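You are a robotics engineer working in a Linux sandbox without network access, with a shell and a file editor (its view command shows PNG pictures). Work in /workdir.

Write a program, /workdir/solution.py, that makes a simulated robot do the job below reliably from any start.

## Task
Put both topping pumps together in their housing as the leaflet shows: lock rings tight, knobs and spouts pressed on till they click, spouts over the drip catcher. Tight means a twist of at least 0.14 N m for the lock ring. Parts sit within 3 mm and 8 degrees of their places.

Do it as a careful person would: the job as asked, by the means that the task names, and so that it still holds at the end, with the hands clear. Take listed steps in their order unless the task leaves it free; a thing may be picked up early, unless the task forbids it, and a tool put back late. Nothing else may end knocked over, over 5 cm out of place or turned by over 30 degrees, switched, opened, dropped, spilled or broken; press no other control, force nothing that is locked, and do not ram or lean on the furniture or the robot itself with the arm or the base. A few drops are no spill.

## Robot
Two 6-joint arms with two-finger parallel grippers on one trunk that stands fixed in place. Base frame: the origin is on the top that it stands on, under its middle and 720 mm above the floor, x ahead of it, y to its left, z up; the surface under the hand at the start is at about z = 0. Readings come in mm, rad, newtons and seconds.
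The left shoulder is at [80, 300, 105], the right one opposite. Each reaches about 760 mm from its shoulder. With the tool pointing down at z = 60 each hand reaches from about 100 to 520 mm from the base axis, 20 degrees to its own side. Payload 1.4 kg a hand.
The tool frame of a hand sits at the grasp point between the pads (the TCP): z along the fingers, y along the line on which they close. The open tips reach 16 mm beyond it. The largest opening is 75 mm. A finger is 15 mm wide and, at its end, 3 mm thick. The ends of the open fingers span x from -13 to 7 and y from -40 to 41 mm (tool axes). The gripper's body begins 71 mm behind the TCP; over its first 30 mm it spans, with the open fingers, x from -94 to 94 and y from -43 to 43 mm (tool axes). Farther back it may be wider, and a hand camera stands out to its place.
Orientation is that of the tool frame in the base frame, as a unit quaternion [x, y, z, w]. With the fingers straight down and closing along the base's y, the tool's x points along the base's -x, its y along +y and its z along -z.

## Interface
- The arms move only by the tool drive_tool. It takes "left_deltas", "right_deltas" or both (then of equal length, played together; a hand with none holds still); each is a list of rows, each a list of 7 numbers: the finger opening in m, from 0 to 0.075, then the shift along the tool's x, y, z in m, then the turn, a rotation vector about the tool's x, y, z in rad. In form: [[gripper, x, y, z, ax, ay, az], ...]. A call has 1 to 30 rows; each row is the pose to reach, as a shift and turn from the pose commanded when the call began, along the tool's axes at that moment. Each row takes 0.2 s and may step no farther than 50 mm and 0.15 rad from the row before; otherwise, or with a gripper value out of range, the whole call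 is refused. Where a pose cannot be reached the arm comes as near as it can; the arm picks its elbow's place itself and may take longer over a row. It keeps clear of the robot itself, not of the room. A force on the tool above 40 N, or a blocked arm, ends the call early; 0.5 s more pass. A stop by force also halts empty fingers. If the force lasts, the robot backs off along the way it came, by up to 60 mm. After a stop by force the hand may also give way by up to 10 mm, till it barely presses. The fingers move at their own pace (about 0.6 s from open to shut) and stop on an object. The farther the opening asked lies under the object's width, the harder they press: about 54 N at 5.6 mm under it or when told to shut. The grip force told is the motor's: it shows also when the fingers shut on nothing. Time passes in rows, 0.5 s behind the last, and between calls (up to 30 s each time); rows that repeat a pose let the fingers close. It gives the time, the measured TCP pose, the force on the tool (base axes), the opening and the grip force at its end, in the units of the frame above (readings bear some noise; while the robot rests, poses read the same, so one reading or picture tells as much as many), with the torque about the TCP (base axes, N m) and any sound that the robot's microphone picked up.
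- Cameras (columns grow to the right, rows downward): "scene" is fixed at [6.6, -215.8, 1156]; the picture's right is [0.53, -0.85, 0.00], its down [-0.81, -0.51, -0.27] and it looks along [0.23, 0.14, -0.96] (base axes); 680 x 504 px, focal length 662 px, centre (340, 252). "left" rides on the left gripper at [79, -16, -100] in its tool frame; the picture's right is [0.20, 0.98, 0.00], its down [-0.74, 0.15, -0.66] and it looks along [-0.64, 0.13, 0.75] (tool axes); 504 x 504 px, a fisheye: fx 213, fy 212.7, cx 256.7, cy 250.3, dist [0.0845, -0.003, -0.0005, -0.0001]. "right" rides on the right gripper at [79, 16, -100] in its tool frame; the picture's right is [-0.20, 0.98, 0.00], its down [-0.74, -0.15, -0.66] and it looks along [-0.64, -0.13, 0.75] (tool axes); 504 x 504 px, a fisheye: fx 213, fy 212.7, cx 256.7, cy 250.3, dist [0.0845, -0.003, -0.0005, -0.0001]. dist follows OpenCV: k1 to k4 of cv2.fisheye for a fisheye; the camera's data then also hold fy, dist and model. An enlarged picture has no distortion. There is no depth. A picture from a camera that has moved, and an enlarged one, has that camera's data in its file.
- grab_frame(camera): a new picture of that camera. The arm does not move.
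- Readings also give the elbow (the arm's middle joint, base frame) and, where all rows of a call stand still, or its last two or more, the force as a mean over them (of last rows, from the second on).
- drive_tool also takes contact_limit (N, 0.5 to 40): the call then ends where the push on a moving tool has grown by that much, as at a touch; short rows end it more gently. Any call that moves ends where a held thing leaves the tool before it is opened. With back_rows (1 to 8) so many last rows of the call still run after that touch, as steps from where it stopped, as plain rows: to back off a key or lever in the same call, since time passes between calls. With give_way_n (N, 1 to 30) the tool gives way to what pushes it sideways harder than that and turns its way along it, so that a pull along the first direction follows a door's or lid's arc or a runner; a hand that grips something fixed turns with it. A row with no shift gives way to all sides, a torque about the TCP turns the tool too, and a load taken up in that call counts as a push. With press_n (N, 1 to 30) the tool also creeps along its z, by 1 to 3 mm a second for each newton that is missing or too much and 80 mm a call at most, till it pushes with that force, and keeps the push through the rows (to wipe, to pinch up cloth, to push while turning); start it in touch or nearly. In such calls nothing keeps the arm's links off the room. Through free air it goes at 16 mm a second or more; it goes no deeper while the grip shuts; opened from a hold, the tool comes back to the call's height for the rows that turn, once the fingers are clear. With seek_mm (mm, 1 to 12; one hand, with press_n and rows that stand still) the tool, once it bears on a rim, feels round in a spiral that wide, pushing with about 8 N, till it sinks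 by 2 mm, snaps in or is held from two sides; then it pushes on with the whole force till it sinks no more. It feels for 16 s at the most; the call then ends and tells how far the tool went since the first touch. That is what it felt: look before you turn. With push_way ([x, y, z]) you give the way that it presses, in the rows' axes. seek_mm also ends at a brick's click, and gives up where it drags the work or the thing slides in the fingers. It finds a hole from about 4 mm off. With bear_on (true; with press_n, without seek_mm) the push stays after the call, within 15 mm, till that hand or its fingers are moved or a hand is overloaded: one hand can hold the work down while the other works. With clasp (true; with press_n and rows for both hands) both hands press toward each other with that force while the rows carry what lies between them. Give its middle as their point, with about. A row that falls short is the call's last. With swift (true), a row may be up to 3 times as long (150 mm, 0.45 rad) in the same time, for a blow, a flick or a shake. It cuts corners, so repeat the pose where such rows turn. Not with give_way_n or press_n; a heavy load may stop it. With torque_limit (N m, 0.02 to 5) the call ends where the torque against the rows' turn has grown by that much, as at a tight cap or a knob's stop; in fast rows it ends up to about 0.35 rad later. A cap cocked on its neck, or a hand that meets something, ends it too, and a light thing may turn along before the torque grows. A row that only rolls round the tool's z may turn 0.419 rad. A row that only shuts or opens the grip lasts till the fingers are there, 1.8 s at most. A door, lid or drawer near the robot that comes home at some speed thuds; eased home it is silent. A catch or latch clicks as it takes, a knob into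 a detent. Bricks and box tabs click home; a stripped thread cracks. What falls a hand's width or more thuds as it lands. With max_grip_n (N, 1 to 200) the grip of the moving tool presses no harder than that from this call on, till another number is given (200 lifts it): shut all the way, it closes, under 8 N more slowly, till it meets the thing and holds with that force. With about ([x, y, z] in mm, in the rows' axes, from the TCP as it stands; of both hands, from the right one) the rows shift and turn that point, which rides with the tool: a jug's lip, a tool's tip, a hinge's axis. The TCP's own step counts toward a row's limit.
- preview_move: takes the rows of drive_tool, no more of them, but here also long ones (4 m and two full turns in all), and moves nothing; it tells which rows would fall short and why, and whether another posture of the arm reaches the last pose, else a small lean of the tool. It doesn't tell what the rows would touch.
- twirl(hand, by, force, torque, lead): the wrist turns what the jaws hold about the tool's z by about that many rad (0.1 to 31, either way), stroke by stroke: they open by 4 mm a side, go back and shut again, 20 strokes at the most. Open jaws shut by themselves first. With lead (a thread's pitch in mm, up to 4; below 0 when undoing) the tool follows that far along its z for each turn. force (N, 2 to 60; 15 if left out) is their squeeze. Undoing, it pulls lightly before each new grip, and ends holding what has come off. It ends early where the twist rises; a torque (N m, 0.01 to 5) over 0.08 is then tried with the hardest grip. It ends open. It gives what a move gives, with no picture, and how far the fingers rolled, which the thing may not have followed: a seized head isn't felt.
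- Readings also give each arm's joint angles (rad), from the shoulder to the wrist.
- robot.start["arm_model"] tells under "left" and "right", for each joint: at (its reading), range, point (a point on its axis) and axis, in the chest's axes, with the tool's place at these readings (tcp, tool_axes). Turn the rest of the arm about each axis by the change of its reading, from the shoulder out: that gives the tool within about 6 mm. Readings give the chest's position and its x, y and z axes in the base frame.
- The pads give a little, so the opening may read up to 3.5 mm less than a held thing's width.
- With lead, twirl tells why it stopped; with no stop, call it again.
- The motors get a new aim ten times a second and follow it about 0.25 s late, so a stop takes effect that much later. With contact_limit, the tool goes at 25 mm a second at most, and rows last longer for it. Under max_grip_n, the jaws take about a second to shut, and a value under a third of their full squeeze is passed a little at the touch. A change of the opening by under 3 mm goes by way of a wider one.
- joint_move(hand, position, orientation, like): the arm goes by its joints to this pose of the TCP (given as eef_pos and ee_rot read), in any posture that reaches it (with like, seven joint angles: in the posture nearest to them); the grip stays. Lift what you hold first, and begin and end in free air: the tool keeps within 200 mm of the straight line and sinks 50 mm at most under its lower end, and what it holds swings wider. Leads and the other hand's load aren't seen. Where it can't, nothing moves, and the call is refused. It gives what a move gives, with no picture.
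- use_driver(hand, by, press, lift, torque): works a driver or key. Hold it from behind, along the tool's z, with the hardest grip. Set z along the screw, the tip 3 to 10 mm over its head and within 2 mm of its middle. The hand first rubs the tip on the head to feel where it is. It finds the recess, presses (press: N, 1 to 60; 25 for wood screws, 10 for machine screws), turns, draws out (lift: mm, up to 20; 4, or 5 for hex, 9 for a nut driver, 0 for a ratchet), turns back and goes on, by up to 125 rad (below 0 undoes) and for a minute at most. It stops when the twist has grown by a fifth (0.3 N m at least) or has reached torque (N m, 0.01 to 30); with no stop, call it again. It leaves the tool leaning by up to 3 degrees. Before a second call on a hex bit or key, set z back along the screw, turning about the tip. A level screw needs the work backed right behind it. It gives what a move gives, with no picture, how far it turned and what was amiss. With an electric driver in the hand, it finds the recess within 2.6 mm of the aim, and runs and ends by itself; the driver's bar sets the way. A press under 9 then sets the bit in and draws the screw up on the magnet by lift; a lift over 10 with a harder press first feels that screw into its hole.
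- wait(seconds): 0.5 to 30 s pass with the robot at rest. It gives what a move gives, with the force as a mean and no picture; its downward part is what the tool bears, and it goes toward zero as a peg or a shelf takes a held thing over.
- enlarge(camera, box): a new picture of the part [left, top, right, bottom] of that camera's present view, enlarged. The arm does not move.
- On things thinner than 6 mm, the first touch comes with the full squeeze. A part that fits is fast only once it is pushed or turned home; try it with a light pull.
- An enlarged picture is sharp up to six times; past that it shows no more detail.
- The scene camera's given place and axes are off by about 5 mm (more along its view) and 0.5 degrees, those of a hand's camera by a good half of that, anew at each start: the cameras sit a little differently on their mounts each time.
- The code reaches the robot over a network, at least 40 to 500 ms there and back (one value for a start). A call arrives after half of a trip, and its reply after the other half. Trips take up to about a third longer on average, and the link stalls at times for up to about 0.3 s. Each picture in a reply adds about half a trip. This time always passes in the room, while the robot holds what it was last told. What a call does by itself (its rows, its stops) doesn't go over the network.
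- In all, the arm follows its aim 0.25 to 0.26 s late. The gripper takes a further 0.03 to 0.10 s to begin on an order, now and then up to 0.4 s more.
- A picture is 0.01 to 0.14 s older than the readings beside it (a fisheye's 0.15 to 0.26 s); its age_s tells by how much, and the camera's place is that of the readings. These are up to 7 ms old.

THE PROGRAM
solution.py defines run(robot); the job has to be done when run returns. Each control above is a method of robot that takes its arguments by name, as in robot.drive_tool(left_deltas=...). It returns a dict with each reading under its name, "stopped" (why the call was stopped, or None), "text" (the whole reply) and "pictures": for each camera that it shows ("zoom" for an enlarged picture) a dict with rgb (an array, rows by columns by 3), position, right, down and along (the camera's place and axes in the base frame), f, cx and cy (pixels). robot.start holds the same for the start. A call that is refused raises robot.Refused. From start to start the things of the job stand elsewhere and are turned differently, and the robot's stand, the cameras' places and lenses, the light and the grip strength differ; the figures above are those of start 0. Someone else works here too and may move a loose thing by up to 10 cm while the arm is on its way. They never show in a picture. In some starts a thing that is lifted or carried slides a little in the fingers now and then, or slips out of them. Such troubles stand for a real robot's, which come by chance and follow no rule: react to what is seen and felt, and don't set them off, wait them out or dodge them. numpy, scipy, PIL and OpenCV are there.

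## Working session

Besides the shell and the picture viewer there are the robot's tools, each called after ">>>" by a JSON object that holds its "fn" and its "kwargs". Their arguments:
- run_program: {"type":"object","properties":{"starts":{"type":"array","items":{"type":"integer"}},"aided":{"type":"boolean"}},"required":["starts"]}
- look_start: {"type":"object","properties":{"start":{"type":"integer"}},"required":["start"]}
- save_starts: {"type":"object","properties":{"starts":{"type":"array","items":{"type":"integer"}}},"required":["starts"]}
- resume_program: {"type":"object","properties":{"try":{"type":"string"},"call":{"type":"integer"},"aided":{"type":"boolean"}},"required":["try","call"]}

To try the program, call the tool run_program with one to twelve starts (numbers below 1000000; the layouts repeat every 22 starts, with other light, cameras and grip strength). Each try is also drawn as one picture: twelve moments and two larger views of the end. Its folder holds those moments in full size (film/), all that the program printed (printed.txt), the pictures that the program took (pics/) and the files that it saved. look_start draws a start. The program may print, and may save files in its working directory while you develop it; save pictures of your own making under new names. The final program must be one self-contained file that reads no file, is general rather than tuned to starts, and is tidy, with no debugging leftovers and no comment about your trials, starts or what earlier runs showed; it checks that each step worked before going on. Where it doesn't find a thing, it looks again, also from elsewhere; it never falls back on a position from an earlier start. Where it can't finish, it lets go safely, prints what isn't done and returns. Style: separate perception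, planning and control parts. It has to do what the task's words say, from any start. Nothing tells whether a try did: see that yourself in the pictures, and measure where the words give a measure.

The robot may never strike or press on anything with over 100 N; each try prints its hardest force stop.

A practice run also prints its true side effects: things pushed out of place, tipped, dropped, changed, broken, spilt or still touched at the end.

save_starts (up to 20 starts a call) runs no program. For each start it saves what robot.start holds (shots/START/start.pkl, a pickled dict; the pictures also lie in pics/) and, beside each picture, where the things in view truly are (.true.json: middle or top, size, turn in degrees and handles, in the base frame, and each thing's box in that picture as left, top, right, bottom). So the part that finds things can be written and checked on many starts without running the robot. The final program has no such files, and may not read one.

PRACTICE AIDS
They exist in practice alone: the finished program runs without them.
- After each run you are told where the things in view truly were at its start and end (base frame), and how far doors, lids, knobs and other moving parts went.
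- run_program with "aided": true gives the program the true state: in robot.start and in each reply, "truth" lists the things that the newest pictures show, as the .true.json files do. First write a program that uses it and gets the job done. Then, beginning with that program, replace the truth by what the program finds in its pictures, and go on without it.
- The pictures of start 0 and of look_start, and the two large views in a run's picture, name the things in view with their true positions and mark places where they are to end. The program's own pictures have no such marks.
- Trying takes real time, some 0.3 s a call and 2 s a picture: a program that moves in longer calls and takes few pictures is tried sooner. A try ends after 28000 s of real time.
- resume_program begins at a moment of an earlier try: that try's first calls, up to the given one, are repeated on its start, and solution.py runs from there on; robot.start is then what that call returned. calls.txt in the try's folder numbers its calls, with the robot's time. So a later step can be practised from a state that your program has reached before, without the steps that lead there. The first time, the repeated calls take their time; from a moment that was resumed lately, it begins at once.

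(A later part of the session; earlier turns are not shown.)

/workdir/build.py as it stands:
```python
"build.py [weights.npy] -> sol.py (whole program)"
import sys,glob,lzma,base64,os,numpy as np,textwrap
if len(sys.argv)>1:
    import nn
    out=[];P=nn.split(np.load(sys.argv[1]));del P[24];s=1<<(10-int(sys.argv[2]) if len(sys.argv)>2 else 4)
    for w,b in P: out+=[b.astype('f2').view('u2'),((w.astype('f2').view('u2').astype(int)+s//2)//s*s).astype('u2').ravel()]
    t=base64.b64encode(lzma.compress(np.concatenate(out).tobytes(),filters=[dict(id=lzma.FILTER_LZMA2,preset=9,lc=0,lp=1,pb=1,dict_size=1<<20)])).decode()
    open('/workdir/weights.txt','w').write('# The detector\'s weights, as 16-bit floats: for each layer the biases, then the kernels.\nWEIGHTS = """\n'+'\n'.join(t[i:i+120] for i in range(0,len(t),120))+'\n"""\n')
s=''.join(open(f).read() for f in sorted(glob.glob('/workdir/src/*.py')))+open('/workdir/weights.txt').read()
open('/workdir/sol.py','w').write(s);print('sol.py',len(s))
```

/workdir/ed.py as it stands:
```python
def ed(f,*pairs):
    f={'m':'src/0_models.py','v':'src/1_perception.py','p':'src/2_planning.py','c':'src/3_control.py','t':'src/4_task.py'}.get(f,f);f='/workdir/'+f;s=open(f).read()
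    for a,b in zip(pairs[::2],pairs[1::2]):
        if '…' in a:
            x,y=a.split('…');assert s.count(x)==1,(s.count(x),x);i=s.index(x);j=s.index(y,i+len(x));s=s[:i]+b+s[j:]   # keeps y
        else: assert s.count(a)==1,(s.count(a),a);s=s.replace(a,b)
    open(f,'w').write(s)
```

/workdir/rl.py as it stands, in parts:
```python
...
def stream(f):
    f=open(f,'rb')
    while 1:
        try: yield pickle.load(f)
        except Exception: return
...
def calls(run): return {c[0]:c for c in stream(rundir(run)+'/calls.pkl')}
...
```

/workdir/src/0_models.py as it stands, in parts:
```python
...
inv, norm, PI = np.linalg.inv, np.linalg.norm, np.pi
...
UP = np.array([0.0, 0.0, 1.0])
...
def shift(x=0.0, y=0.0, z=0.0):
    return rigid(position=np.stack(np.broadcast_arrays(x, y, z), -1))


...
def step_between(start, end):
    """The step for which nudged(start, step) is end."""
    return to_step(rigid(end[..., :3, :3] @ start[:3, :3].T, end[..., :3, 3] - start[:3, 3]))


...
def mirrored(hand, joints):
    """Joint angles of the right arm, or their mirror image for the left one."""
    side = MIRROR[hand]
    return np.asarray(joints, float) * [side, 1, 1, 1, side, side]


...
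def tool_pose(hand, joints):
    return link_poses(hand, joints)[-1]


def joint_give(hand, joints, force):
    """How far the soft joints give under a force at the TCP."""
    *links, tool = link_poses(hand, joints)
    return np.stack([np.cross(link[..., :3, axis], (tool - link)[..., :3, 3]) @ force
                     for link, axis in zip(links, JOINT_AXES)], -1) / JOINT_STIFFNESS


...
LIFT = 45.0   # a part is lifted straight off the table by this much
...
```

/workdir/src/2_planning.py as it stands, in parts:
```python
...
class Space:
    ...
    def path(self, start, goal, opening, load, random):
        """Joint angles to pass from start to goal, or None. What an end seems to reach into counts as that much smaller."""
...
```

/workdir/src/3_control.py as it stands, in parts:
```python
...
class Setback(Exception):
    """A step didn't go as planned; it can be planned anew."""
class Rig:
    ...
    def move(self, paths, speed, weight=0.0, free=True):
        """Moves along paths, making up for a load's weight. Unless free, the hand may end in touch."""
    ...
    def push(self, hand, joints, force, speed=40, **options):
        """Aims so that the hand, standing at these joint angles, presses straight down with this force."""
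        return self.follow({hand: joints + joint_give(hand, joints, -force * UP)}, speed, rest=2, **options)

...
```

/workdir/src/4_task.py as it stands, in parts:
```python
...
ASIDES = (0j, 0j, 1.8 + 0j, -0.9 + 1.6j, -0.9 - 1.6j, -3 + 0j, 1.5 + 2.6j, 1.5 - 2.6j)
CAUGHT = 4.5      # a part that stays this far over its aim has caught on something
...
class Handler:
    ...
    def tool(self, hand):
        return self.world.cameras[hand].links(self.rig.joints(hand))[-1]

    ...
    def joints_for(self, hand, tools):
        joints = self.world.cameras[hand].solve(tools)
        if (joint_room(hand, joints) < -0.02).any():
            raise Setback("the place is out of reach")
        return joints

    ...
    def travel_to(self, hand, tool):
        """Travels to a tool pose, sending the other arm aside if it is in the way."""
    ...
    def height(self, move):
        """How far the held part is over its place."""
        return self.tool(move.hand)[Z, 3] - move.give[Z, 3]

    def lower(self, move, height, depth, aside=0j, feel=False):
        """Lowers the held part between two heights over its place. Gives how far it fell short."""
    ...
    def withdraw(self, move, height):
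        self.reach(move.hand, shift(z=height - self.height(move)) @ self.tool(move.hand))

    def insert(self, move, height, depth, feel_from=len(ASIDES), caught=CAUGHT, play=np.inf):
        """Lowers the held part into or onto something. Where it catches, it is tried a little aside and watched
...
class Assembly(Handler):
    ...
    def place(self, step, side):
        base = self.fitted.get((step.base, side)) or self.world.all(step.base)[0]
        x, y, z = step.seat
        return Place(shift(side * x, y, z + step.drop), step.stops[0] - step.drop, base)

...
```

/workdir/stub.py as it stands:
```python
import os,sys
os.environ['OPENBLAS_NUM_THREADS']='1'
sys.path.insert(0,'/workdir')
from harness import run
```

```bash
cd /workdir; cat st_seek.py; grep -n "def joint_give" -A12 src/0_models.py; cat lg.py | head -30; cat harness.py
```

```text
import glob,re,numpy as np,sys
from rl import *
from scipy.spatial.transform import Rotation as R
for d in sorted(sum([glob.glob(f'runs/{r}_start*') for r in sys.argv[1:]],[])):
    L=open(d+'/log.txt').read().split('\n');on=False;S=[]
    for i,l in enumerate(L):
        if 'put_in' in l: on='put_in spout' in l;w=l
        if 'make_move' in l: on=False
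        if on and 'seek_mm' in l: S.append((int(l.split()[0]),re.search(r'w[\d.]+',w)[0],'SNAP' if any('snap' in x for x in L[i:i+14]) and not any('SETBACK' in x or '  lower <' in x for x in L[i:i+8]) else 'fail'))
    if not S: continue
    C={c[0]:c for c in stream(d+'/calls.pkl') if c[1]=='drive_tool'};N=sorted(C)
    for n,w,o in S:
        h='left' if 'left_deltas' in C[n][2] else 'right';k=N.index(n);P=[np.array(C[N[k+j]][3][h+'_eef_pos']) for j in(-2,-1,0)]
        M=R.from_quat(C[N[k-2]][3][h+'_ee_rot']).as_matrix();z=M[:,2];f=z[:2]/np.hypot(*z[:2]);B=np.array([[*f,0],[-f[1],f[0],0],[0,0,1]])
        cmd=M@np.array(C[N[k-1]][2][h+'_deltas'])[-1,1:4]*1000
        print(d[5:],w,'tilt %.0f'%np.degrees(np.arccos(-z[2])),'cmd',(B@cmd).round(1),'low',(B@(P[1]-P[0])).round(1),'seek',(B@(P[2]-P[1])).round(1),'%.0fs'%(C[n][3]['time_s']-C[N[k-1]][3]['time_s']),o)
139:def joint_give(hand, joints, force):
140-    """How far the soft joints give under a force at the TCP."""
141-    *links, tool = link_poses(hand, joints)
142-    return np.stack([np.cross(link[..., :3, axis], (tool - link)[..., :3, 3]) @ force
143-                     for link, axis in zip(links, JOINT_AXES)], -1) / JOINT_STIFFNESS
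144-
145-
146-def solve_joints(hand, tool):
147-    """Joint angles for tool poses, with the elbow up; NaN beyond reach."""
148-    wrist = tool[..., :3, 3] - tool[..., :3, :3] @ WRIST_TO_TCP - SHOULDER[hand]
149-    swing = np.arctan2(wrist[..., Y], wrist[..., X])
150-    local = turn(Z, -swing) @ tool
151-    pitch = np.arctan2(local[..., X, Z], local[..., Z, Z]) % (2 * PI)
"lg.py RUN FROM TO [kinds]: condensed log"
import sys,re;from rl import rundir
a,b=int(sys.argv[2]),int(sys.argv[3]);kinds=sys.argv[4:];cur=''
for l in open(rundir(sys.argv[1])+'/log.txt'):
    m=re.match(r'\s*(\d+)\s+([\d.]+)(.*)',l)
    if not m:
        if a<=n<=b and not re.match(r'\s*[~^]+$',l): print(l.rstrip()[:150])
        continue
    n=int(m[1]);t=m[3].strip()
    if t.startswith('make_move'): cur=t[10:].split(' _')[0]
    if not a<=n<=b or t.startswith(('look','travel','post_w','back_off','make_move','recover')): continue
    if t.startswith('seen'):
        h,r=t.split(']',1);t=h.replace("'",'').replace(',','')+'] '+'; '.join(x.strip() for x in r.split(';') if '*' in x or any(x.strip().startswith(k) for k in kinds+[cur]))
    if t.startswith(('take','put_in','align','check_seat','set_down','press_home','insert','lower','approach')): t=re.sub('<.*>','',t)
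    if t.startswith('.') and 'T' not in kinds: t=re.sub(r' T \[.*?\]','',t)
    t=re.sub(r'stops so far: \d+|head pan.*?\]|, the hardest at \d+ N|stopped in row \d+ .\w+ hand.:|; the commanded.*|.push_way.: \[.*?\]','',t)
    print(n,re.sub(r'\[ ','[',re.sub(' +',' ',t)))
"dev harness: logs, checkpoints. cfg.json: until (kind or 'survey'), resume (checkpoint path), extra (module with go(job,W))"
import sys,os,time,pickle,json,traceback,io,shutil,numpy as np
import sol
from sol import *
np.set_printoptions(suppress=True,linewidth=200,precision=1)
NAME={'housing':'pump housing','catcher':'drip catcher','jar':'pump jar','body':'pump body','ball':'valve ball','spring':'return spring','plunger':'plunger','ring':'lock ring','brown knob':'pump knob','red knob':'pump knob','spout':'spout'}
LOG=None;DEPTH=0;W=None;JOB=None
def log(*a): print(f'{W.n:4d} {W.t:6.1f}'+' '*DEPTH,*a,file=LOG,flush=True)
def slim(r):
    r=dict(r);r['pictures']={k:dict(p,rgb=cv2.imencode('.png',np.asarray(p['rgb']))[1].tobytes()) for k,p in r.get('pictures',{}).items()};return r
class Wrap:
    def __init__(s,robot,start=None,n=0):
        s._r=robot;s.Refused=robot.Refused;s.start=start or robot.start;s.n=n;s.t=0;s.f=open('calls.pkl','wb');s.truth=robot.start.get('truth') or []
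        pickle.dump((n,'start',{},s.start),s.f)
    def __getattr__(s,name):
        def call(**kw):
            try: r=getattr(s._r,name)(**kw)
            except s.Refused as e: log('REFUSED',name,e);raise
            s.n+=1;s.t=r.get('time_s',s.t);pickle.dump((s.n,name,kw,slim(r)),s.f);s.f.flush()
            s.truth=r.get('truth') or []
            if name not in('grab_frame','enlarge'):
                for h in HANDS:
                    if h+'_deltas' in kw or kw.get('hand')==h:
                        o={k:v for k,v in kw.items() if 'deltas' not in k}
                        snd=[l for l in r['text'].split('\n') if not l.startswith(('left_','right_','left joints allow','right joints allow','time_s','chest','truth')) and l.strip()]
                        log('.',h[0],len(kw.get(h+'_deltas',[])),o or '',np.array(r[h+'_eef_pos']),'F',np.array(r.get(h+'_mean force',r[h+'_ft_force'])),'T',r[h+'_ft_torque'],'w',r[h+'_width'],r['stopped'] or '',' | '.join(snd)[:300])
            return r
        return call
def true_of(t):
    c=[u for u in W.truth if u['name']==NAME.get(t.kind)]
    if c:
        u=min(c,key=lambda u:norm(u['centre']-t.middle))
        if norm(u['centre']-t.middle)<60: return u
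def gauge(world):
    "planar motion that takes truth into the world frame"
    P=[(t.middle,np.array(u['centre'])) for t in world.things if not t.hand and t.kind!='spout' for u in [true_of(t)] if u]
    if len(P)<3: return np.eye(4)
    a,b=map(np.array,zip(*P));w=np.ones(len(a))
    for k in range(8):
        ma,mb=w@a/w.sum(),w@b/w.sum();A,B=a-ma,b-mb
        G=shift(*ma[:2])@turn(Z,np.arctan2(w@(B[:,0]*A[:,1]-B[:,1]*A[:,0]),w@(A*B)[:,:2].sum(1)))@shift(*-mb[:2])
        w=1/(1+(norm(carry(G,b)-a,axis=1)/2)**2)
    return G
def errors(world,least=0):
    G=gauge(world);out=[]
    for t in world.things:
        u=true_of(t)
        if u:
            e=t.middle-carry(G,np.array([u['centre']]))[0];d=np.degrees(lean(t.pose))
            if t.hand or norm(e)>least: out.append(f"{'*'*bool(t.hand)}{t.kind} {e} {d:.0f}/{u['tilt']}")
        elif not least or t.hand: out.append(f"{t.kind} @{t.middle.round()} {np.degrees(lean(t.pose)):.0f}")
    return '; '.join(out)
def show(a):
    if isinstance(a,Move): return f"<{a.part.kind} {a.hand} from {a.part.middle.round()} to {a.place.pose[:3,3].round()} w{a.grasp['width']} g{a.grasp['pose'][:3,3]} gz{a.grasp['pose'][:3,2]} tilt {180-np.degrees(lean(a.take)):.0f}/{180-np.degrees(lean(a.give)):.0f}>"
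    if isinstance(a,(Thing,Step)): return a.kind
    if isinstance(a,np.ndarray): return str(a[:3,3] if a.shape==(4,4) else a) if a.size<17 else '..'
    return str(a) if isinstance(a,(str,int,float,bool,np.number,np.bool_)) else '_'
class Saver(pickle.Pickler):
    def persistent_id(s,o):
        if isinstance(o,Wrap): return 'robot'
        if isinstance(o,Detector): return 'det'
        if isinstance(o,np.ndarray) and o.dtype==np.uint8 and o.ndim==3: return o.shape
class Loader(pickle.Unpickler):
    def persistent_load(s,k): return W if k=='robot' else Detector() if k=='det' else np.broadcast_to(np.uint8(0),k)
def load(path): Assembly.setbacks=0;return Loader(open(path,'rb')).load()
def checkpoint(job): Saver(open(f'ck{W.n}.pkl','wb')).dump(job)
def trace(cls,name,before=None,after=None):
    f=getattr(cls,name,None)
    if not f: return
    def g(self,*a,**k):
        global DEPTH
        if before: before(self)
        log(name,*map(show,a));DEPTH+=1;t0=time.process_time()
        try: r=f(self,*a,**k)
        except Setback as e:
            if not getattr(e,'told',0): log('SETBACK',e);e.told=1
            raise
        finally: DEPTH-=1
        if after: after(self,r)
        if isinstance(r,(bool,np.bool_,float,str)) and r is not True: log('->',name,r)
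        return r
    setattr(cls,name,g)
def dump_view(world,v):
    pickle.dump(dict(call=v.call,cam=v.camera,pose=v.pose,n=sum(len(i) for i,j in v.matches.values()),opening=v.width,tools=v.tools,mount=world.cameras[v.camera].mount if v.camera!='scene' else None,
        things=[(t.kind,t.pose if t in world.things and t.since<=v.number and not t.hand else p,h,f) for t,p,h,f in v.snap]+[(t.kind,t.pose,None,t.fitted) for t in world.things if t.since<=v.number and all(t is not s[0] for s in v.snap)]),VF);VF.flush()
def instrument():
    for n in 'travel back_off inspect search post_watcher take let_go align set_down put_in insert check_seat recover clear_hands press_home stroke lower approach slip_in hand_over'.split()+CFG.get('trace',[]): trace(Assembly,n)
    def snap(s,views):
        for v in views: v.snap=[(t,t.pose,t.hand,t.fitted) for t in s.world.things]
        log('seen',[f'{v.camera[0]}{sum(len(i) for i,j in v.matches.values())}' for v in views],errors(s.world,3),f'ev {s.held.evidence:.1f}' if s.held else '')
    trace(Assembly,'look',after=snap)
    def done(s,r):
        if 'leaflet' in s.world.missing() and CFG.get('hack'):
            m=np.mean([t.middle for t in s.world.things if 'board' in t.kind],0);t=Thing('leaflet',shift(m[0]+260,m[1])@turn(Z,-PI/2),s.world.count);s.world.things.append(t);s.world.memory=s.world.memory.extended([t])
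        log('survey',to_step(gauge(s.world))*[1,1,1,1e3,1e3,1e3],errors(s.world),'MISSING',s.world.missing());checkpoint(s)
        if CFG.get('until')=='survey': raise Stop
    trace(Assembly,'survey',after=done)
    trace(Assembly,'make_move',before=checkpoint);trace(Assembly,'tighten',before=checkpoint);trace(Assembly,'point_spout',before=checkpoint)
    for n in CFG.get('ck',[]): trace(Assembly,n,before=checkpoint)
    f=Assembly.persist
    def persist(s,kind,*a):
        if kind==CFG.get('until'): raise Stop
        try: return f(s,kind,*a)
        except Setback:
            if not CFG.get('skip') or kind=='hands': raise
            log('SETBACK GIVEUP',kind);print('GIVEUP',kind)
            if len(a)>1: return
            st=next(filter(s.open_sides,STEPS));gone=s.open_sides(st);dead={st.kind}
            for x in STEPS:
                if x.base in dead or x.kind=='ring' and 'plunger' in dead: dead.add(x.kind)
                if x.kind in dead: x.sides=tuple(y for y in x.sides if y not in gone)
    Assembly.persist=persist
    if 'steps' in CFG: STEPS[:]=[replace(s,sides=tuple(x for x in s.sides if x in CFG.get('sides',(-1,0,1)))) for s in STEPS if s.kind in CFG['steps']]
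    av=World.add_view
    def add_view(w,*a,**k):
        v=av(w,*a,**k);v.call=W.n;v.snap=[(t,t.pose,t.hand,t.fitted) for t in w.things if w.count>40];v.tools={h:(JOB.rig.joints(h),JOB.rig.width(h)) for h in HANDS};v.width=None if v.camera=='scene' else JOB.rig.width(v.camera);return v
    World.add_view=add_view
    rm=World.remember
    def remember(w,keep=0):
        for v in w.views[:len(w.views)-keep]*(len(w.views)>keep): dump_view(w,v)
        rm(w,keep)
    World.remember=remember
    pm=sol.plan_move
    def plan(*a,**k):
        t0=time.process_time();m=pm(*a,**k);log('plan',show(m),f'{time.process_time()-t0:.1f}s');return m
    sol.plan_move=plan
class Stop(Exception): pass
def run(robot):
    global LOG,W,CFG,VF,JOB
    CFG=json.load(open('/workdir/cfg.json'));LOG=open('log.txt','w');VF=open('views.pkl','wb');instrument()
    if CFG.get('resume'):
        p='/workdir/runs/'+CFG['resume'];W=Wrap(robot,pickle.load(open(os.path.dirname(p)+'/calls.pkl','rb'))[3],int(p.split('/ck')[1][:-4]));JOB=job=load(p);job.rig.reading={**job.rig.reading,**robot.start};Assembly.survey=lambda s:None
    else: W=Wrap(robot);JOB=job=Assembly(W)
    Detector.QUARTER_TURNS=CFG.get('turns',(0,1,2,3))
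    if 'patience' in CFG: Assembly.PATIENCE=CFG['patience']
    try:
        if CFG.get('extra'): __import__(CFG['extra']).go(job,W,log)
        else: job.assemble()
    except Stop: pass
    except Exception: traceback.print_exc(file=LOG);print(traceback.format_exc().splitlines()[-1])
    try:
        if CFG.get('until')!='survey': job.recover();job.persist('hands',job.clear_hands)
    except Exception: traceback.print_exc(file=LOG)
    job.world.remember();log('END cpu',time.process_time(),len(job.fitted));print('done',len(job.done),'fitted',len(job.fitted),'missing',job.world.missing())
```

```bash
cd /workdir; grep -n "put_in spout" runs/033_start237/log.txt runs/033_start201/log.txt | cut -c1-220; n=$(grep "put_in spout" runs/033_start237/log.txt | sed -n 2p | awk '{print $1}'); python3 lg.py 033:237 $n $((n+75)) | cut -c1-330
```

```text
runs/033_start237/log.txt:1001: 670 1017.1  put_in spout <spout right from [129. 135.   9.] to [384. -89. 117.] w17.0 g[-8.7  0.  29.3] gz[ 0.8 -0.  -0.6] tilt 44/52> -1
runs/033_start237/log.txt:1098: 733 1103.6  put_in spout <spout right from [ 312. -383.   26.] to [388.  17. 117.] w12.0 g[  0. -17.  50.] gz[-0.  -0.5 -0.9] tilt 11/30> 1
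runs/033_start237/log.txt:1126: 753 1132.0  put_in spout <spout right from [421.  19. 164.] to [388.  17. 117.] w11.0 g[  0.9 -22.4  45.6] gz[-0.  -0.7 -0.7] tilt 34/42> 1
runs/033_start237/log.txt:1227: 820 1246.2  put_in spout <spout left from [417.  61. 406.] to [388.  17. 117.] w10.5 g[  2.  -14.   56.1] gz[-0.2 -0.3 -0.9] tilt 99/24> 1
runs/033_start201/log.txt:773: 522  746.9  put_in spout <spout left from [217. 129.  31.] to [ 249. -124.  117.] w12.0 g[ -0.5 -18.3  50.2] gz[ 0.2  0.2 -1. ] tilt 32/17> -1
runs/033_start201/log.txt:860: 578  835.7  put_in spout <spout right from [277.  -2. 295.] to [ 251. -227.  118.] w11.0 g[ -0.  -21.3  55.4] gz[ 0.   0.4 -0.9] tilt 95/20> 1
733 . r 5 [317.7 -386.3 94.1] F [0. -1.1 -1.1] w 11.0
733 put_in spout 1
734 . r 18 [412. 18.4 199.5] F [-1.4 -1.1 -1.1] w 11.0
734 insert 19.0 0 0
734 lower 19.0 0 _
734 align 19.0
738 seen [s31 l24 r20 r23] spout @[414. 14. 171.] 1 ev 3.2
739 . r 3 [415.3 20.3 192.3] F [-1.2 -2.1 -1.6] w 11.0
743 seen [s34 l25 r20 r20] spout @[416. 17. 165.] 1 ev 2.5
744 . r 8 [417. 20.9 182.1] F [0.8 -0.2 3.6] w 11.0
745 . r 1 {'press_n': 5, 'seek_mm': 5, } [425.1 22.3 178.6] F [-0.1 -1.4 6.9] w 11.0 it sank and bears again, or is held from two sides
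745 -> lower 5.883006255227855
746 . r 3 [423.8 23.2 190.8] F [-0.6 -1. -0.7] w 11.0
746 lower 19.0 0 _
746 align 19.0
750 seen [s34 l23 r10 r12] spout @[421. 19. 164.] 8 ev 3.9
750 SETBACK the spout slid in the fingers
753 seen [s35 l23 r13] spout @[421. 19. 164.] 8 ev 3.7
753 check_seat body 1 _
753 plan <spout right from [421. 19. 164.] to [388. 17. 117.] w11.0 g[0.9 -22.4 45.6] gz[-0. -0.7 -0.7] tilt 34/42> 2.3s
753 put_in spout 1
754 . r 4 [417. 21.4 206.2] F [1.4 1.7 0.5] w 11.0
754 insert 19.0 0 0
754 lower 19.0 0 _
754 align 19.0
758 seen [s34 l26 r17 r19] spout @[418. 18. 178.] 2 ev 2.5
759 . r 4 [416.7 21.2 189.7] F [0.7 1. 0.2] w 11.0
763 seen [s32 l22 r17 r15] spout @[418. 17. 162.] 2 ev 3.7
764 . r 9 [417. 20.6 181.7] F [0.7 0.8 3.3] w 11.0
765 . r 1 {'press_n': 5, 'seek_mm': 5, } [427.4 22.9 174.7] F [0.7 -0.2 5.6] w 11.0 it sank and bears again, or is held from two sides
765 -> lower 1.1306042991843128
766 . r 4 [424.6 23.8 190.3] F [0.7 2.1 0.5] w 11.0
766 lower 19.0 0 _
766 align 19.0
770 seen [s33 l22 r13 r9] spout @[422. 20. 162.] 9 ev 1.7
770 SETBACK the spout slid in the fingers
773 seen [s33 l22 r9] spout @[422. 19. 165.] 14 ev 2.5
773 check_seat body 1 _
773 plan <spout right from [422. 19. 165.] to [282. -356. 10.] w11.0 g[1.3 -22.8 41.1] gz[-0. -0.9 -0.5] tilt 48/62> 3.0s
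773 -> travel False
774 . l 15 [168.8 -38.5 202.8] F [0.5 0.4 -0.4] w 43.6
774 set_down 
775 . r 25 [303.5 -347.8 71.9] F [-0.4 0. -0.3] w 11.0
775 insert 21 -1.5
775 lower 21 -1.5 _
775 align 21
779 seen [s7 l8 r15 r29] spout @[302. -339. 57.] 3 ev 2.3
780 . r 4 [302.5 -344.6 71.9] F [1.3 -1.6 -0.5] w 11.0
784 seen [s7 l7 r11 r26] spout @[301. -335. 56.] 0 ev 2.4
785 . r 7 [306. -343.9 61.8] F [-1.7 1.1 3.8] w 11.0
786 . r 1 {'press_n': 5, 'seek_mm': 5, } [309. -341.9 56.8] F [0.5 1.2 5.7] w 11.0 it sank and bears again, or is held from two sides
787 . r 6 [311.3 -343.4 52.6] F [0.1 1. -0.1] w 11.0
787 -> lower 0.9256822568592042
787 let_go spout
788 . r 2 [311.3 -343.6 52.4] F [-0.4 0.9 1.5] w 11.0
789 . r 1 [310.5 -344.2 50.8] F [-0.1 -0.9 0.2] w 38.9
790 . r 6 [271.2 -377.2 70.5] F [0.8 1.7 -0.6] w 38.9
793 seen [s15 l15 r35] 
793 -> make_move False
793 plan <spout right from [293. -346. 17.] to [414. 29. 372.] w17.0 g[-10.5 6. 19.3] gz[0.8 -0.5 0.3] tilt 31/79> 2.5s
794 . l 10 [326.2 93. 485.3] F [-0.9 0.4 -3.1] w 43.6
794 take 
794 approach 
795 . r 15 [267.2 -412.8 70.1] F [-1. 0.7 0.6] w 43.7
796 seen [r15] 
797 . r 6 [278.8 -387.2 23.6] F [-0.7 -0.6 1.7] w 43.7
798 seen [r14] 
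799 . r 3 [279.1 -386.5 23.6] F [0.7 -1.8 1.8] w 43.7
800 seen [r14] 
801 . r 1 {'max_grip_n': 54} [280.5 -383.1 25.6] F [0.7 -1.8 1.8] w 15.7
802 . r 6 [278.5 -379.6 66.9] F [-0.9 0. -1. ] w 15.6
802 hand_over <spout right from [293. -345. 17.] to [414. 29. 372.] w17.0 g[-10.5 6. 19.3] gz[0.8 -0.5 0.3] tilt 31/78>
803 . r 18 [398.1 27.9 396.5] F [0.9 -0.2 0.8] w 15.6
806 seen [s1 l23 r28] spout @[419. 57. 406.] 75 ev 1.7
806 take 
806 approach 
807 . l 24 [344.8 113.8 411.7] F [-0.3 0.4 0.1] w 38.6
808 seen [l3] spout @[418. 58. 406.] 75 ev 0.0
```

```bash
cd /workdir; grep "put_in" runs/032_start199/log.txt | awk '{print $1,$4}' | tr '\n' ' '; ls cfg*.json; cat > e.py <<'EOF'
from ed import ed
ed('m', '''    lift: float = LIFT  ''', '''    bias: complex = 0j           # how far beside its place, as seen, it is aimed with this grip
    lift: float = LIFT  ''')
ed('t', '''        bias = 0j
        for attempt, aside in enumerate(ASIDES):…            self.withdraw(move, height)
            if attempt % 3''', '''        part = move.part
        for attempt, aside in enumerate(ASIDES):
            sank = self.lower(move, height, depth, part.bias + aside, feel=attempt >= feel_from) < caught
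            beside = complex(*((self.tool(move.hand) - move.give) @ part.in_hand)[:2, 3])
            if self.rig.clicked or sank and abs(beside) < play:
                return
            if abs(beside) > play:   # down the rim's outer side, so the hole is the other way
                part.bias = 0.5 * part.bias - 2.5 * beside / abs(beside)
''',
'''        move.part.failed_grasps += (inv(move.part.in_hand),)
        raise Setback("it didn't go in")

    def set_down''', '''        part.failed_grasps += (inv(part.in_hand),)
        raise Setback("it didn't go in")

    def set_down''',
'''        part.failed_takes = ()
''', '''        part.failed_takes, part.bias = (), 0j
''',
'''        if feel and self.height(move) > gate + CAUGHT:
''', '''        if feel and self.height(move) > gate + CAUGHT:
            on_rim = shift(aside.real, aside.imag, [self.height(move)]) @ move.give
            self.rig.push(hand, self.joints_for(hand, on_rim), 5)
''',
'''        self.travel_to(move.hand, shift(z=move.place.rise) @ move.give)
        if move.place.base:
''', '''        self.travel_to(move.hand, shift(z=move.place.rise) @ move.give)
        move.part.bias = 0j
        if move.place.base:
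''')
EOF
python3 e.py; cp ema.npy ema_j.npy; python3 build.py ema_j.npy; cat sol.py stub.py > solution.py
cat > /tmp/c.py <<'EOF'
import sys;sys.path.insert(0,'/workdir')
from sol import *
from rl import stream
np.set_printoptions(precision=2,suppress=True)
for d,ns in(('runs/033_start237',(744,764,680)),):
  for c in stream(d+'/calls.pkl'):
    if c[0] in ns and c[1]=='drive_tool':
        h='right';j=mirrored(h,np.delete(c[3][h+'_joint angles'],2)-[0,0,0,0,PI/2,0])
        T=tool_pose(h,j);T2=tool_pose(h,j+joint_give(h,j,-5*UP));print(c[0],T[:3,2],step_between(T,T2))
EOF
python3 /tmp/c.py
```

```text
89 jar 110 jar 131 body 165 body 198 ball 224 ball 247 spring 272 spring 299 plunger 319 plunger 343 ring 380 ring 490 brown 541 red 618 spout 661 spout 679 spout 696 spout 713 spout 730 spout 747 spout 764 spout 781 spout 935 catcher cfg.json
cfg_catch.json
cfg_full.json
sol.py 831048
744 [ 0.54  0.01 -0.84] [ -7.95  -4.44 -21.19  -0.05   0.07   0.01]
764 [ 0.69 -0.   -0.72] [-10.6   -5.96 -25.37  -0.06   0.08   0.01]
```

```bash
cd /workdir; cat > e.py <<'EOF'
from ed import ed
ed('t', '''            on_rim = shift(aside.real, aside.imag, [self.height(move)]) @ move.give
            self.rig.push(hand, self.joints_for(hand, on_rim), 5)
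''', '''            if gate < depth + CAUGHT:   # without this the soft arm would creep forward as it presses
                self.rig.push(hand, self.joints_for(hand, shift(aside.real, aside.imag, [self.height(move)]) @ move.give), 5)
''')
EOF
python3 e.py; grep -n "self.rig.seek(hand" -B4 -A3 src/4_task.py | head -12; python3 build.py ema_j.npy; cat sol.py stub.py > solution.py; echo '{"patience":8,"skip":1,"turns":[0,1],"steps":["jar","body","spout"]}' > cfg.json; tail -2 label.log
```

```text
313-        self.reach(hand, *shift(aside.real, aside.imag, [height, gate]) @ move.give, speed=25, free=False)
314-        if feel and self.height(move) > gate + CAUGHT:
315-            if gate < depth + CAUGHT:   # without this the soft arm would creep forward as it presses
316-                self.rig.push(hand, self.joints_for(hand, shift(aside.real, aside.imag, [self.height(move)]) @ move.give), 5)
317:            self.rig.seek(hand, -self.tool(hand)[Z, :3])
318-            aside = complex(*(self.tool(hand) - move.give)[:2, 3])
319-        if gate > depth and self.height(move) < gate + CAUGHT:
320-            self.reach(hand, shift(aside.real, aside.imag, depth) @ move.give, speed=50, free=False)
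--
707-        way, width = joints[:6] if short else joints, self.rig.grip(hand, 200)
708-        stopped = strained = False
709-        if abs(width - RING_WIDTH) < 6:
sol.py 831126
leaflet [607.  -4.  -3.] 0.16 {'bro': 0.35, 'red': 0.03} 033:237 413 views 1134 crops 17981 labels
leaflet [ 614. -129.   -9.] 0.15 {'bro': 0.35, 'red': 0.06} 033:221 392 views 1055 crops 15949 labels
```

>>> {"fn": "run_program", "kwargs": {"starts": [199,237,201,191,187,215,192,232], "aided": true}}

```text
start 199: the program ran to its end; ended at 481 s after 304 calls; force stops 0; side effects: none; picture: runs/035_start199/film.png
truly, at the start (base frame, mm): pump housing middle [303.0, -125.0, 41.0], turned -90.0 degrees; drip catcher middle [468.0, -621.0, 10.0], turned -173.0 degrees; pump jar middle [470.0, 224.0, 58.0], turned -178.0 degrees; pump body middle [462.0, 37.0, 65.0], turned -178.0 degrees; return spring middle [88.0, -77.0, 35.0], turned 133.0 degrees; plunger middle [242.0, 108.0, 50.0], turned -53.0 degrees; pump jar middle [441.0, -455.0, 58.0], turned 70.0 degrees; pump body middle [407.0, -322.0, 64.0], turned -89.0 degrees; valve ball middle [132.0, -314.0, 8.0], turned 138.0 degrees; return spring middle [355.0, -540.0, 35.0], turned 62.0 degrees; plunger middle [70.0, -414.0, 42.0], turned -163.0 degrees; lock ring middle [140.0, 92.0, 9.0], turned 141.0 degrees; pump knob middle [317.0, 206.0, 22.0], turned 86.0 degrees; spout middle [302.0, 314.0, 8.0], turned 49.0 degrees; lock ring middle [179.0, -555.0, 9.0], turned -129.0 degrees; pump knob middle [42.0, -168.0, 13.0], turned -136.0 degrees
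truly, at the end (base frame, mm): pump housing middle [303.0, -125.0, 41.0], turned -90.0 degrees; drip catcher middle [468.0, -621.0, 10.0], turned -173.0 degrees; pump jar middle [336.0, -73.0, 62.0], turned 89.0 degrees; pump body middle [335.0, -73.0, 83.0], turned -91.0 degrees; valve ball middle [540.0, 205.0, 8.0], turned -10.0 degrees; return spring middle [88.0, -77.0, 35.0], turned 133.0 degrees; plunger middle [242.0, 108.0, 50.0], turned -53.0 degrees; pump jar middle [336.0, -178.0, 62.0], turned 90.0 degrees; pump body middle [337.0, -178.0, 83.0], turned -90.0 degrees; valve ball middle [132.0, -314.0, 8.0], turned 138.0 degrees; return spring middle [355.0, -540.0, 35.0], turned 62.0 degrees; plunger middle [70.0, -414.0, 42.0], turned -163.0 degrees; lock ring middle [140.0, 92.0, 9.0], turned 141.0 degrees; pump knob middle [317.0, 206.0, 22.0], turned 86.0 degrees; spout middle [266.0, -72.0, 145.0], turned -90.0 degrees; lock ring middle [179.0, -555.0, 9.0], turned -129.0 degrees
done 6 fitted 6 missing []

start 237: the program ran to its end; ended at 439 s after 313 calls; force stops 0; side effects: none; picture: runs/035_start237/film.png
truly, at the start (base frame, mm): pump housing middle [389.0, -39.0, 41.0], turned 87.0 degrees; drip catcher middle [359.0, -503.0, 10.0], turned 91.0 degrees; pump jar middle [471.0, 353.0, 56.0], turned -24.0 degrees; pump body middle [427.0, 173.0, 65.0], turned -91.0 degrees; valve ball middle [314.0, 288.0, 16.0], turned -179.0 degrees; return spring middle [-12.0, 242.0, 35.0], turned -148.0 degrees; plunger middle [343.0, 383.0, 42.0], turned 75.0 degrees; pump jar middle [412.0, -323.0, 58.0], turned -92.0 degrees; pump body middle [413.0, -222.0, 65.0], turned -90.0 degrees; return spring middle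 [61.0, -171.0, 35.0], turned -167.0 degrees; plunger middle [89.0, -83.0, 42.0], turned 169.0 degrees; lock ring middle [236.0, 0.0, 9.0], turned 44.0 degrees; pump knob middle [373.0, 318.0, 21.0], turned 160.0 degrees; spout middle [217.0, 357.0, 13.0], turned -151.0 degrees; lock ring middle [296.0, -202.0, 17.0], turned 90.0 degrees; pump knob middle [222.0, -556.0, 13.0], turned -154.0 degrees
truly, at the end (base frame, mm): pump housing middle [389.0, -39.0, 41.0], turned 87.0 degrees; drip catcher middle [359.0, -503.0, 10.0], turned 91.0 degrees; pump jar middle [358.0, 15.0, 62.0], turned -93.0 degrees; pump body middle [359.0, 15.0, 83.0], turned 87.0 degrees; valve ball middle [314.0, 288.0, 16.0], turned -179.0 degrees; return spring middle [-12.0, 242.0, 35.0], turned -148.0 degrees; plunger middle [343.0, 383.0, 42.0], turned 75.0 degrees; pump jar middle [353.0, -89.0, 62.0], turned -92.0 degrees; pump body middle [353.0, -89.0, 83.0], turned 88.0 degrees; valve ball middle [487.0, -388.0, 8.0], turned 132.0 degrees; return spring middle [61.0, -171.0, 35.0], turned -167.0 degrees; plunger middle [89.0, -83.0, 42.0], turned 169.0 degrees; lock ring middle [236.0, 0.0, 9.0], turned 44.0 degrees; pump knob middle [373.0, 318.0, 21.0], turned 160.0 degrees; spout middle [428.0, 12.0, 145.0], turned 86.0 degrees; lock ring middle [296.0, -202.0, 17.0], turned 90.0 degrees
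done 6 fitted 6 missing []

start 201: the program ran to its end; ended at 382 s after 278 calls; force stops 0; side effects: none; picture: runs/035_start201/film.png
truly, at the start (base frame, mm): pump housing middle [253.0, -175.0, 41.0], turned -90.0 degrees; drip catcher middle [185.0, -627.0, 10.0], turned -44.0 degrees; pump jar middle [316.0, 143.0, 58.0], turned 94.0 degrees; pump body middle [363.0, 22.0, 65.0], turned -90.0 degrees; valve ball middle [311.0, 241.0, 8.0], turned 100.0 degrees; return spring middle [115.0, -58.0, 35.0], turned 83.0 degrees; plunger middle [396.0, -157.0, 42.0], turned -41.0 degrees; pump jar middle [363.0, -472.0, 58.0], turned -90.0 degrees; pump body middle [363.0, -372.0, 65.0], turned -90.0 degrees; valve ball middle [375.0, -558.0, 8.0], turned 83.0 degrees; return spring middle [403.0, -619.0, 35.0], turned 121.0 degrees; plunger middle [250.0, -365.0, 50.0], turned -146.0 degrees; lock ring middle [403.0, -62.0, 13.0], turned -19.0 degrees; pump knob middle [213.0, -38.0, 21.0], turned 10.0 degrees; spout middle [161.0, 179.0, 11.0], turned -53.0 degrees; lock ring middle [-13.0, -153.0, 9.0], turned 86.0 degrees
truly, at the end (base frame, mm): pump housing middle [253.0, -175.0, 41.0], turned -90.0 degrees; drip catcher middle [185.0, -627.0, 10.0], turned -44.0 degrees; pump jar middle [287.0, -124.0, 62.0], turned 90.0 degrees; pump body middle [286.0, -125.0, 83.0], turned -90.0 degrees; valve ball middle [311.0, 241.0, 8.0], turned 100.0 degrees; return spring middle [115.0, -58.0, 35.0], turned 83.0 degrees; plunger middle [396.0, -157.0, 42.0], turned -41.0 degrees; pump jar middle [285.0, -226.0, 62.0], turned -90.0 degrees; pump body middle [285.0, -226.0, 83.0], turned -90.0 degrees; valve ball middle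 [375.0, -558.0, 8.0], turned 83.0 degrees; return spring middle [403.0, -619.0, 35.0], turned 121.0 degrees; plunger middle [250.0, -365.0, 50.0], turned -146.0 degrees; lock ring middle [403.0, -62.0, 13.0], turned -19.0 degrees; pump knob middle [213.0, -38.0, 21.0], turned 10.0 degrees; spout middle [217.0, -226.0, 145.0], turned -89.0 degrees; lock ring middle [-13.0, -153.0, 9.0], turned 86.0 degrees
spout: the spout slid in the fingers
done 6 fitted 6 missing []

start 191: the program ran to its end; ended at 409 s after 280 calls; force stops 0; side effects: none; picture: runs/035_start191/film.png
truly, at the start (base frame, mm): pump housing middle [382.0, 55.0, 41.0], turned -89.0 degrees; drip catcher middle [281.0, -330.0, 10.0], turned -6.0 degrees; pump jar middle [372.0, 464.0, 56.0], turned 25.0 degrees; pump body middle [254.0, 281.0, 65.0], turned -87.0 degrees; valve ball middle [238.0, 219.0, 16.0], turned 141.0 degrees; return spring middle [270.0, 433.0, 43.0], turned -35.0 degrees; plunger middle [229.0, 110.0, 42.0], turned 175.0 degrees; pump jar middle [451.0, -229.0, 58.0], turned -156.0 degrees; pump body middle [413.0, -122.0, 65.0], turned -90.0 degrees; return spring middle [65.0, -132.0, 35.0], turned 68.0 degrees; plunger middle [124.0, -40.0, 42.0], turned -132.0 degrees; lock ring middle [577.0, 410.0, 9.0], turned 105.0 degrees; pump knob middle [452.0, 192.0, 13.0], turned -172.0 degrees; spout middle [165.0, 467.0, 9.0], turned 115.0 degrees; lock ring middle [273.0, -204.0, 17.0], turned -79.0 degrees; pump knob middle [443.0, -387.0, 13.0], turned -52.0 degrees
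truly, at the end (base frame, mm): pump housing middle [382.0, 55.0, 41.0], turned -89.0 degrees; drip catcher middle [281.0, -330.0, 10.0], turned -6.0 degrees; pump jar middle [415.0, 107.0, 62.0], turned -89.0 degrees; pump body middle [415.0, 107.0, 83.0], turned -89.0 degrees; valve ball middle [238.0, 219.0, 16.0], turned 141.0 degrees; return spring middle [270.0, 433.0, 43.0], turned -35.0 degrees; plunger middle [229.0, 110.0, 42.0], turned 175.0 degrees; pump jar middle [415.0, 3.0, 62.0], turned -88.0 degrees; pump body middle [415.0, 3.0, 83.0], turned -88.0 degrees; return spring middle [65.0, -132.0, 35.0], turned 68.0 degrees; plunger middle [124.0, -40.0, 42.0], turned -132.0 degrees; lock ring middle [577.0, 410.0, 9.0], turned 105.0 degrees; pump knob middle [452.0, 192.0, 13.0], turned -172.0 degrees; spout middle [346.0, 0.0, 145.0], turned -87.0 degrees; lock ring middle [273.0, -204.0, 17.0], turned -79.0 degrees; pump knob middle [443.0, -387.0, 13.0], turned -52.0 degrees
spout: the spout slid in the fingers
done 6 fitted 6 missing []

start 187: the program ran to its end; ended at 445 s after 253 calls; force stops 0; side effects: none; picture: runs/035_start187/film.png
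truly, at the start (base frame, mm): pump housing middle [303.0, -125.0, 41.0], turned -90.0 degrees; drip catcher middle [317.0, -628.0, 10.0], turned -130.0 degrees; pump jar middle [373.0, 221.0, 58.0], turned 20.0 degrees; pump body middle [517.0, 261.0, 57.0], turned -157.0 degrees; valve ball middle [65.0, -99.0, 8.0], turned -112.0 degrees; return spring middle [453.0, -122.0, 35.0], turned 106.0 degrees; plunger middle [287.0, 68.0, 50.0], turned -100.0 degrees; pump jar middle [387.0, -460.0, 58.0], turned -29.0 degrees; pump body middle [542.0, -435.0, 57.0], turned -159.0 degrees; valve ball middle [144.0, -25.0, 8.0], turned 63.0 degrees; return spring middle [384.0, -286.0, 43.0], turned -76.0 degrees; plunger middle [126.0, -290.0, 9.0], turned -84.0 degrees; lock ring middle [450.0, -43.0, 9.0], turned 21.0 degrees; pump knob middle [103.0, 83.0, 13.0], turned 84.0 degrees; spout middle [381.0, 73.0, 16.0], turned 173.0 degrees; lock ring middle [448.0, -195.0, 9.0], turned 179.0 degrees
truly, at the end (base frame, mm): pump housing middle [303.0, -125.0, 41.0], turned -90.0 degrees; drip catcher middle [317.0, -628.0, 10.0], turned -130.0 degrees; pump jar middle [337.0, -73.0, 62.0], turned 91.0 degrees; pump body middle [336.0, -73.0, 83.0], turned -89.0 degrees; valve ball middle [65.0, -99.0, 8.0], turned -112.0 degrees; return spring middle [453.0, -122.0, 35.0], turned 106.0 degrees; plunger middle [287.0, 68.0, 50.0], turned -100.0 degrees; pump jar middle [336.0, -176.0, 62.0], turned -90.0 degrees; pump body middle [336.0, -176.0, 83.0], turned -90.0 degrees; valve ball middle [144.0, -25.0, 8.0], turned 63.0 degrees; return spring middle [384.0, -286.0, 43.0], turned -76.0 degrees; plunger middle [126.0, -290.0, 9.0], turned -84.0 degrees; lock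 ring middle [450.0, -43.0, 9.0], turned 21.0 degrees; pump knob middle [103.0, 83.0, 13.0], turned 84.0 degrees; spout middle [267.0, -74.0, 145.0], turned -90.0 degrees; lock ring middle [448.0, -195.0, 9.0], turned 179.0 degrees
done 6 fitted 6 missing []

start 215: the program ran to its end; ended at 468 s after 282 calls; force stops 0; side effects: none; picture: runs/035_start215/film.png
truly, at the start (base frame, mm): pump housing middle [389.0, -39.0, 41.0], turned 87.0 degrees; drip catcher middle [359.0, -503.0, 10.0], turned 91.0 degrees; pump jar middle [471.0, 353.0, 56.0], turned -24.0 degrees; pump body middle [427.0, 173.0, 65.0], turned -91.0 degrees; valve ball middle [314.0, 288.0, 16.0], turned -179.0 degrees; return spring middle [-12.0, 242.0, 35.0], turned -148.0 degrees; plunger middle [343.0, 383.0, 42.0], turned 75.0 degrees; pump jar middle [412.0, -323.0, 58.0], turned -92.0 degrees; pump body middle [413.0, -222.0, 65.0], turned -90.0 degrees; return spring middle [61.0, -171.0, 35.0], turned -167.0 degrees; plunger middle [89.0, -83.0, 42.0], turned 169.0 degrees; lock ring middle [236.0, 0.0, 9.0], turned 44.0 degrees; pump knob middle [373.0, 318.0, 21.0], turned 160.0 degrees; spout middle [217.0, 357.0, 13.0], turned -151.0 degrees; lock ring middle [296.0, -202.0, 17.0], turned 90.0 degrees; pump knob middle [222.0, -556.0, 13.0], turned -154.0 degrees
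truly, at the end (base frame, mm): pump housing middle [389.0, -39.0, 41.0], turned 87.0 degrees; drip catcher middle [359.0, -503.0, 10.0], turned 91.0 degrees; pump jar middle [359.0, 15.0, 62.0], turned -93.0 degrees; pump body middle [359.0, 15.0, 83.0], turned 86.0 degrees; valve ball middle [314.0, 288.0, 16.0], turned -179.0 degrees; return spring middle [-12.0, 242.0, 35.0], turned -148.0 degrees; plunger middle [343.0, 383.0, 42.0], turned 75.0 degrees; pump jar middle [353.0, -89.0, 62.0], turned -92.0 degrees; pump body middle [353.0, -88.0, 83.0], turned 88.0 degrees; valve ball middle [487.0, -388.0, 8.0], turned 132.0 degrees; return spring middle [61.0, -171.0, 35.0], turned -167.0 degrees; plunger middle [89.0, -83.0, 42.0], turned 169.0 degrees; lock ring middle [236.0, 0.0, 9.0], turned 44.0 degrees; pump knob middle [373.0, 318.0, 21.0], turned 160.0 degrees; spout middle [427.0, 11.0, 145.0], turned 86.0 degrees; lock ring middle [296.0, -202.0, 17.0], turned 90.0 degrees
done 6 fitted 6 missing []

start 192: the program ran to its end; ended at 833 s after 421 calls; force stops 0; side effects: none; picture: runs/035_start192/film.png
truly, at the start (base frame, mm): pump housing middle [303.0, -225.0, 41.0], turned -90.0 degrees; drip catcher middle [400.0, -673.0, 10.0], turned 156.0 degrees; pump jar middle [497.0, 124.0, 56.0], turned 144.0 degrees; pump body middle [513.0, -2.0, 36.0], turned 180.0 degrees; return spring middle [145.0, 59.0, 35.0], turned 100.0 degrees; plunger middle [198.0, 175.0, 42.0], turned -22.0 degrees; pump jar middle [517.0, -508.0, 54.0], turned 25.0 degrees; pump body middle [393.0, -410.0, 65.0], turned 34.0 degrees; valve ball middle [333.0, -558.0, 16.0], turned -180.0 degrees; return spring middle [52.0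, -488.0, 35.0], turned 132.0 degrees; plunger middle [242.0, -629.0, 42.0], turned -138.0 degrees; lock ring middle [314.0, 191.0, 9.0], turned -150.0 degrees; pump knob middle [109.0, -4.0, 13.0], turned -10.0 degrees; spout middle [330.0, 78.0, 16.0], turned 104.0 degrees; lock ring middle [124.0, -529.0, 9.0], turned 166.0 degrees; pump knob middle [234.0, -458.0, 21.0], turned -70.0 degrees
truly, at the end (base frame, mm): pump housing middle [303.0, -225.0, 41.0], turned -90.0 degrees; drip catcher middle [400.0, -673.0, 10.0], turned 156.0 degrees; pump jar middle [336.0, -277.0, 62.0], turned 91.0 degrees; pump body middle [335.0, -172.0, 83.0], turned -90.0 degrees; valve ball middle [445.0, -261.0, 8.0], turned 95.0 degrees; return spring middle [145.0, 59.0, 35.0], turned 100.0 degrees; plunger middle [198.0, 175.0, 42.0], turned -22.0 degrees; pump jar middle [335.0, -173.0, 62.0], turned 90.0 degrees; pump body middle [335.0, -277.0, 83.0], turned -89.0 degrees; valve ball middle [333.0, -558.0, 16.0], turned -180.0 degrees; return spring middle [52.0, -488.0, 35.0], turned 132.0 degrees; plunger middle [242.0, -629.0, 42.0], turned -138.0 degrees; lock ring middle [314.0, 191.0, 9.0], turned -150.0 degrees; pump knob middle [109.0, -4.0, 13.0], turned -10.0 degrees; spout middle [266.0, -173.0, 145.0], turned -89.0 degrees; lock ring middle [124.0, -529.0, 9.0], turned 166.0 degrees
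jar: it didn't go in
jar: it didn't go in
done 6 fitted 6 missing []

start 232: the program ran to its end; ended at 521 s after 304 calls; force stops 0; side effects: none; picture: runs/035_start232/film.png
truly, at the start (base frame, mm): pump housing middle [179.0, -133.0, 41.0], turned -88.0 degrees; drip catcher middle [269.0, -582.0, 10.0], turned 168.0 degrees; pump jar middle [361.0, 239.0, 57.0], turned -1.0 degrees; pump body middle [383.0, 76.0, 65.0], turned 145.0 degrees; valve ball middle [556.0, 227.0, 8.0], turned -48.0 degrees; return spring middle [163.0, 150.0, 11.0], turned 90.0 degrees; plunger middle [142.0, 215.0, 9.0], turned 85.0 degrees; pump jar middle [523.0, -484.0, 54.0], turned -172.0 degrees; pump body middle [394.0, -328.0, 65.0], turned 83.0 degrees; valve ball middle [408.0, -142.0, 8.0], turned 86.0 degrees; return spring middle [322.0, -149.0, 35.0], turned -175.0 degrees; plunger middle [441.0, -478.0, 50.0], turned -105.0 degrees; lock ring middle [120.0, 112.0, 9.0], turned -120.0 degrees; pump knob middle [324.0, -40.0, 13.0], turned -145.0 degrees; spout middle [431.0, 247.0, 13.0], turned 118.0 degrees; lock ring middle [382.0, -435.0, 17.0], turned -65.0 degrees
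truly, at the end (base frame, mm): pump housing middle [194.0, -133.0, 41.0], turned -89.0 degrees; drip catcher middle [269.0, -582.0, 10.0], turned 168.0 degrees; pump jar middle [226.0, -80.0, 62.0], turned -89.0 degrees; pump body middle [225.0, -80.0, 83.0], turned -89.0 degrees; valve ball middle [556.0, 227.0, 8.0], turned -48.0 degrees; return spring middle [163.0, 150.0, 11.0], turned 90.0 degrees; plunger middle [142.0, 215.0, 9.0], turned 85.0 degrees; pump jar middle [228.0, -185.0, 62.0], turned -89.0 degrees; pump body middle [228.0, -185.0, 83.0], turned -89.0 degrees; valve ball middle [408.0, -142.0, 8.0], turned 86.0 degrees; return spring middle [322.0, -149.0, 35.0], turned -175.0 degrees; plunger middle [441.0, -478.0, 50.0], turned -105.0 degrees; lock ring middle [120.0, 112.0, 9.0], turned -120.0 degrees; pump knob middle [324.0, -40.0, 13.0], turned -145.0 degrees; spout middle [159.0, -187.0, 145.0], turned -89.0 degrees; lock ring middle [382.0, -435.0, 17.0], turned -65.0 degrees
done 6 fitted 6 missing []
```

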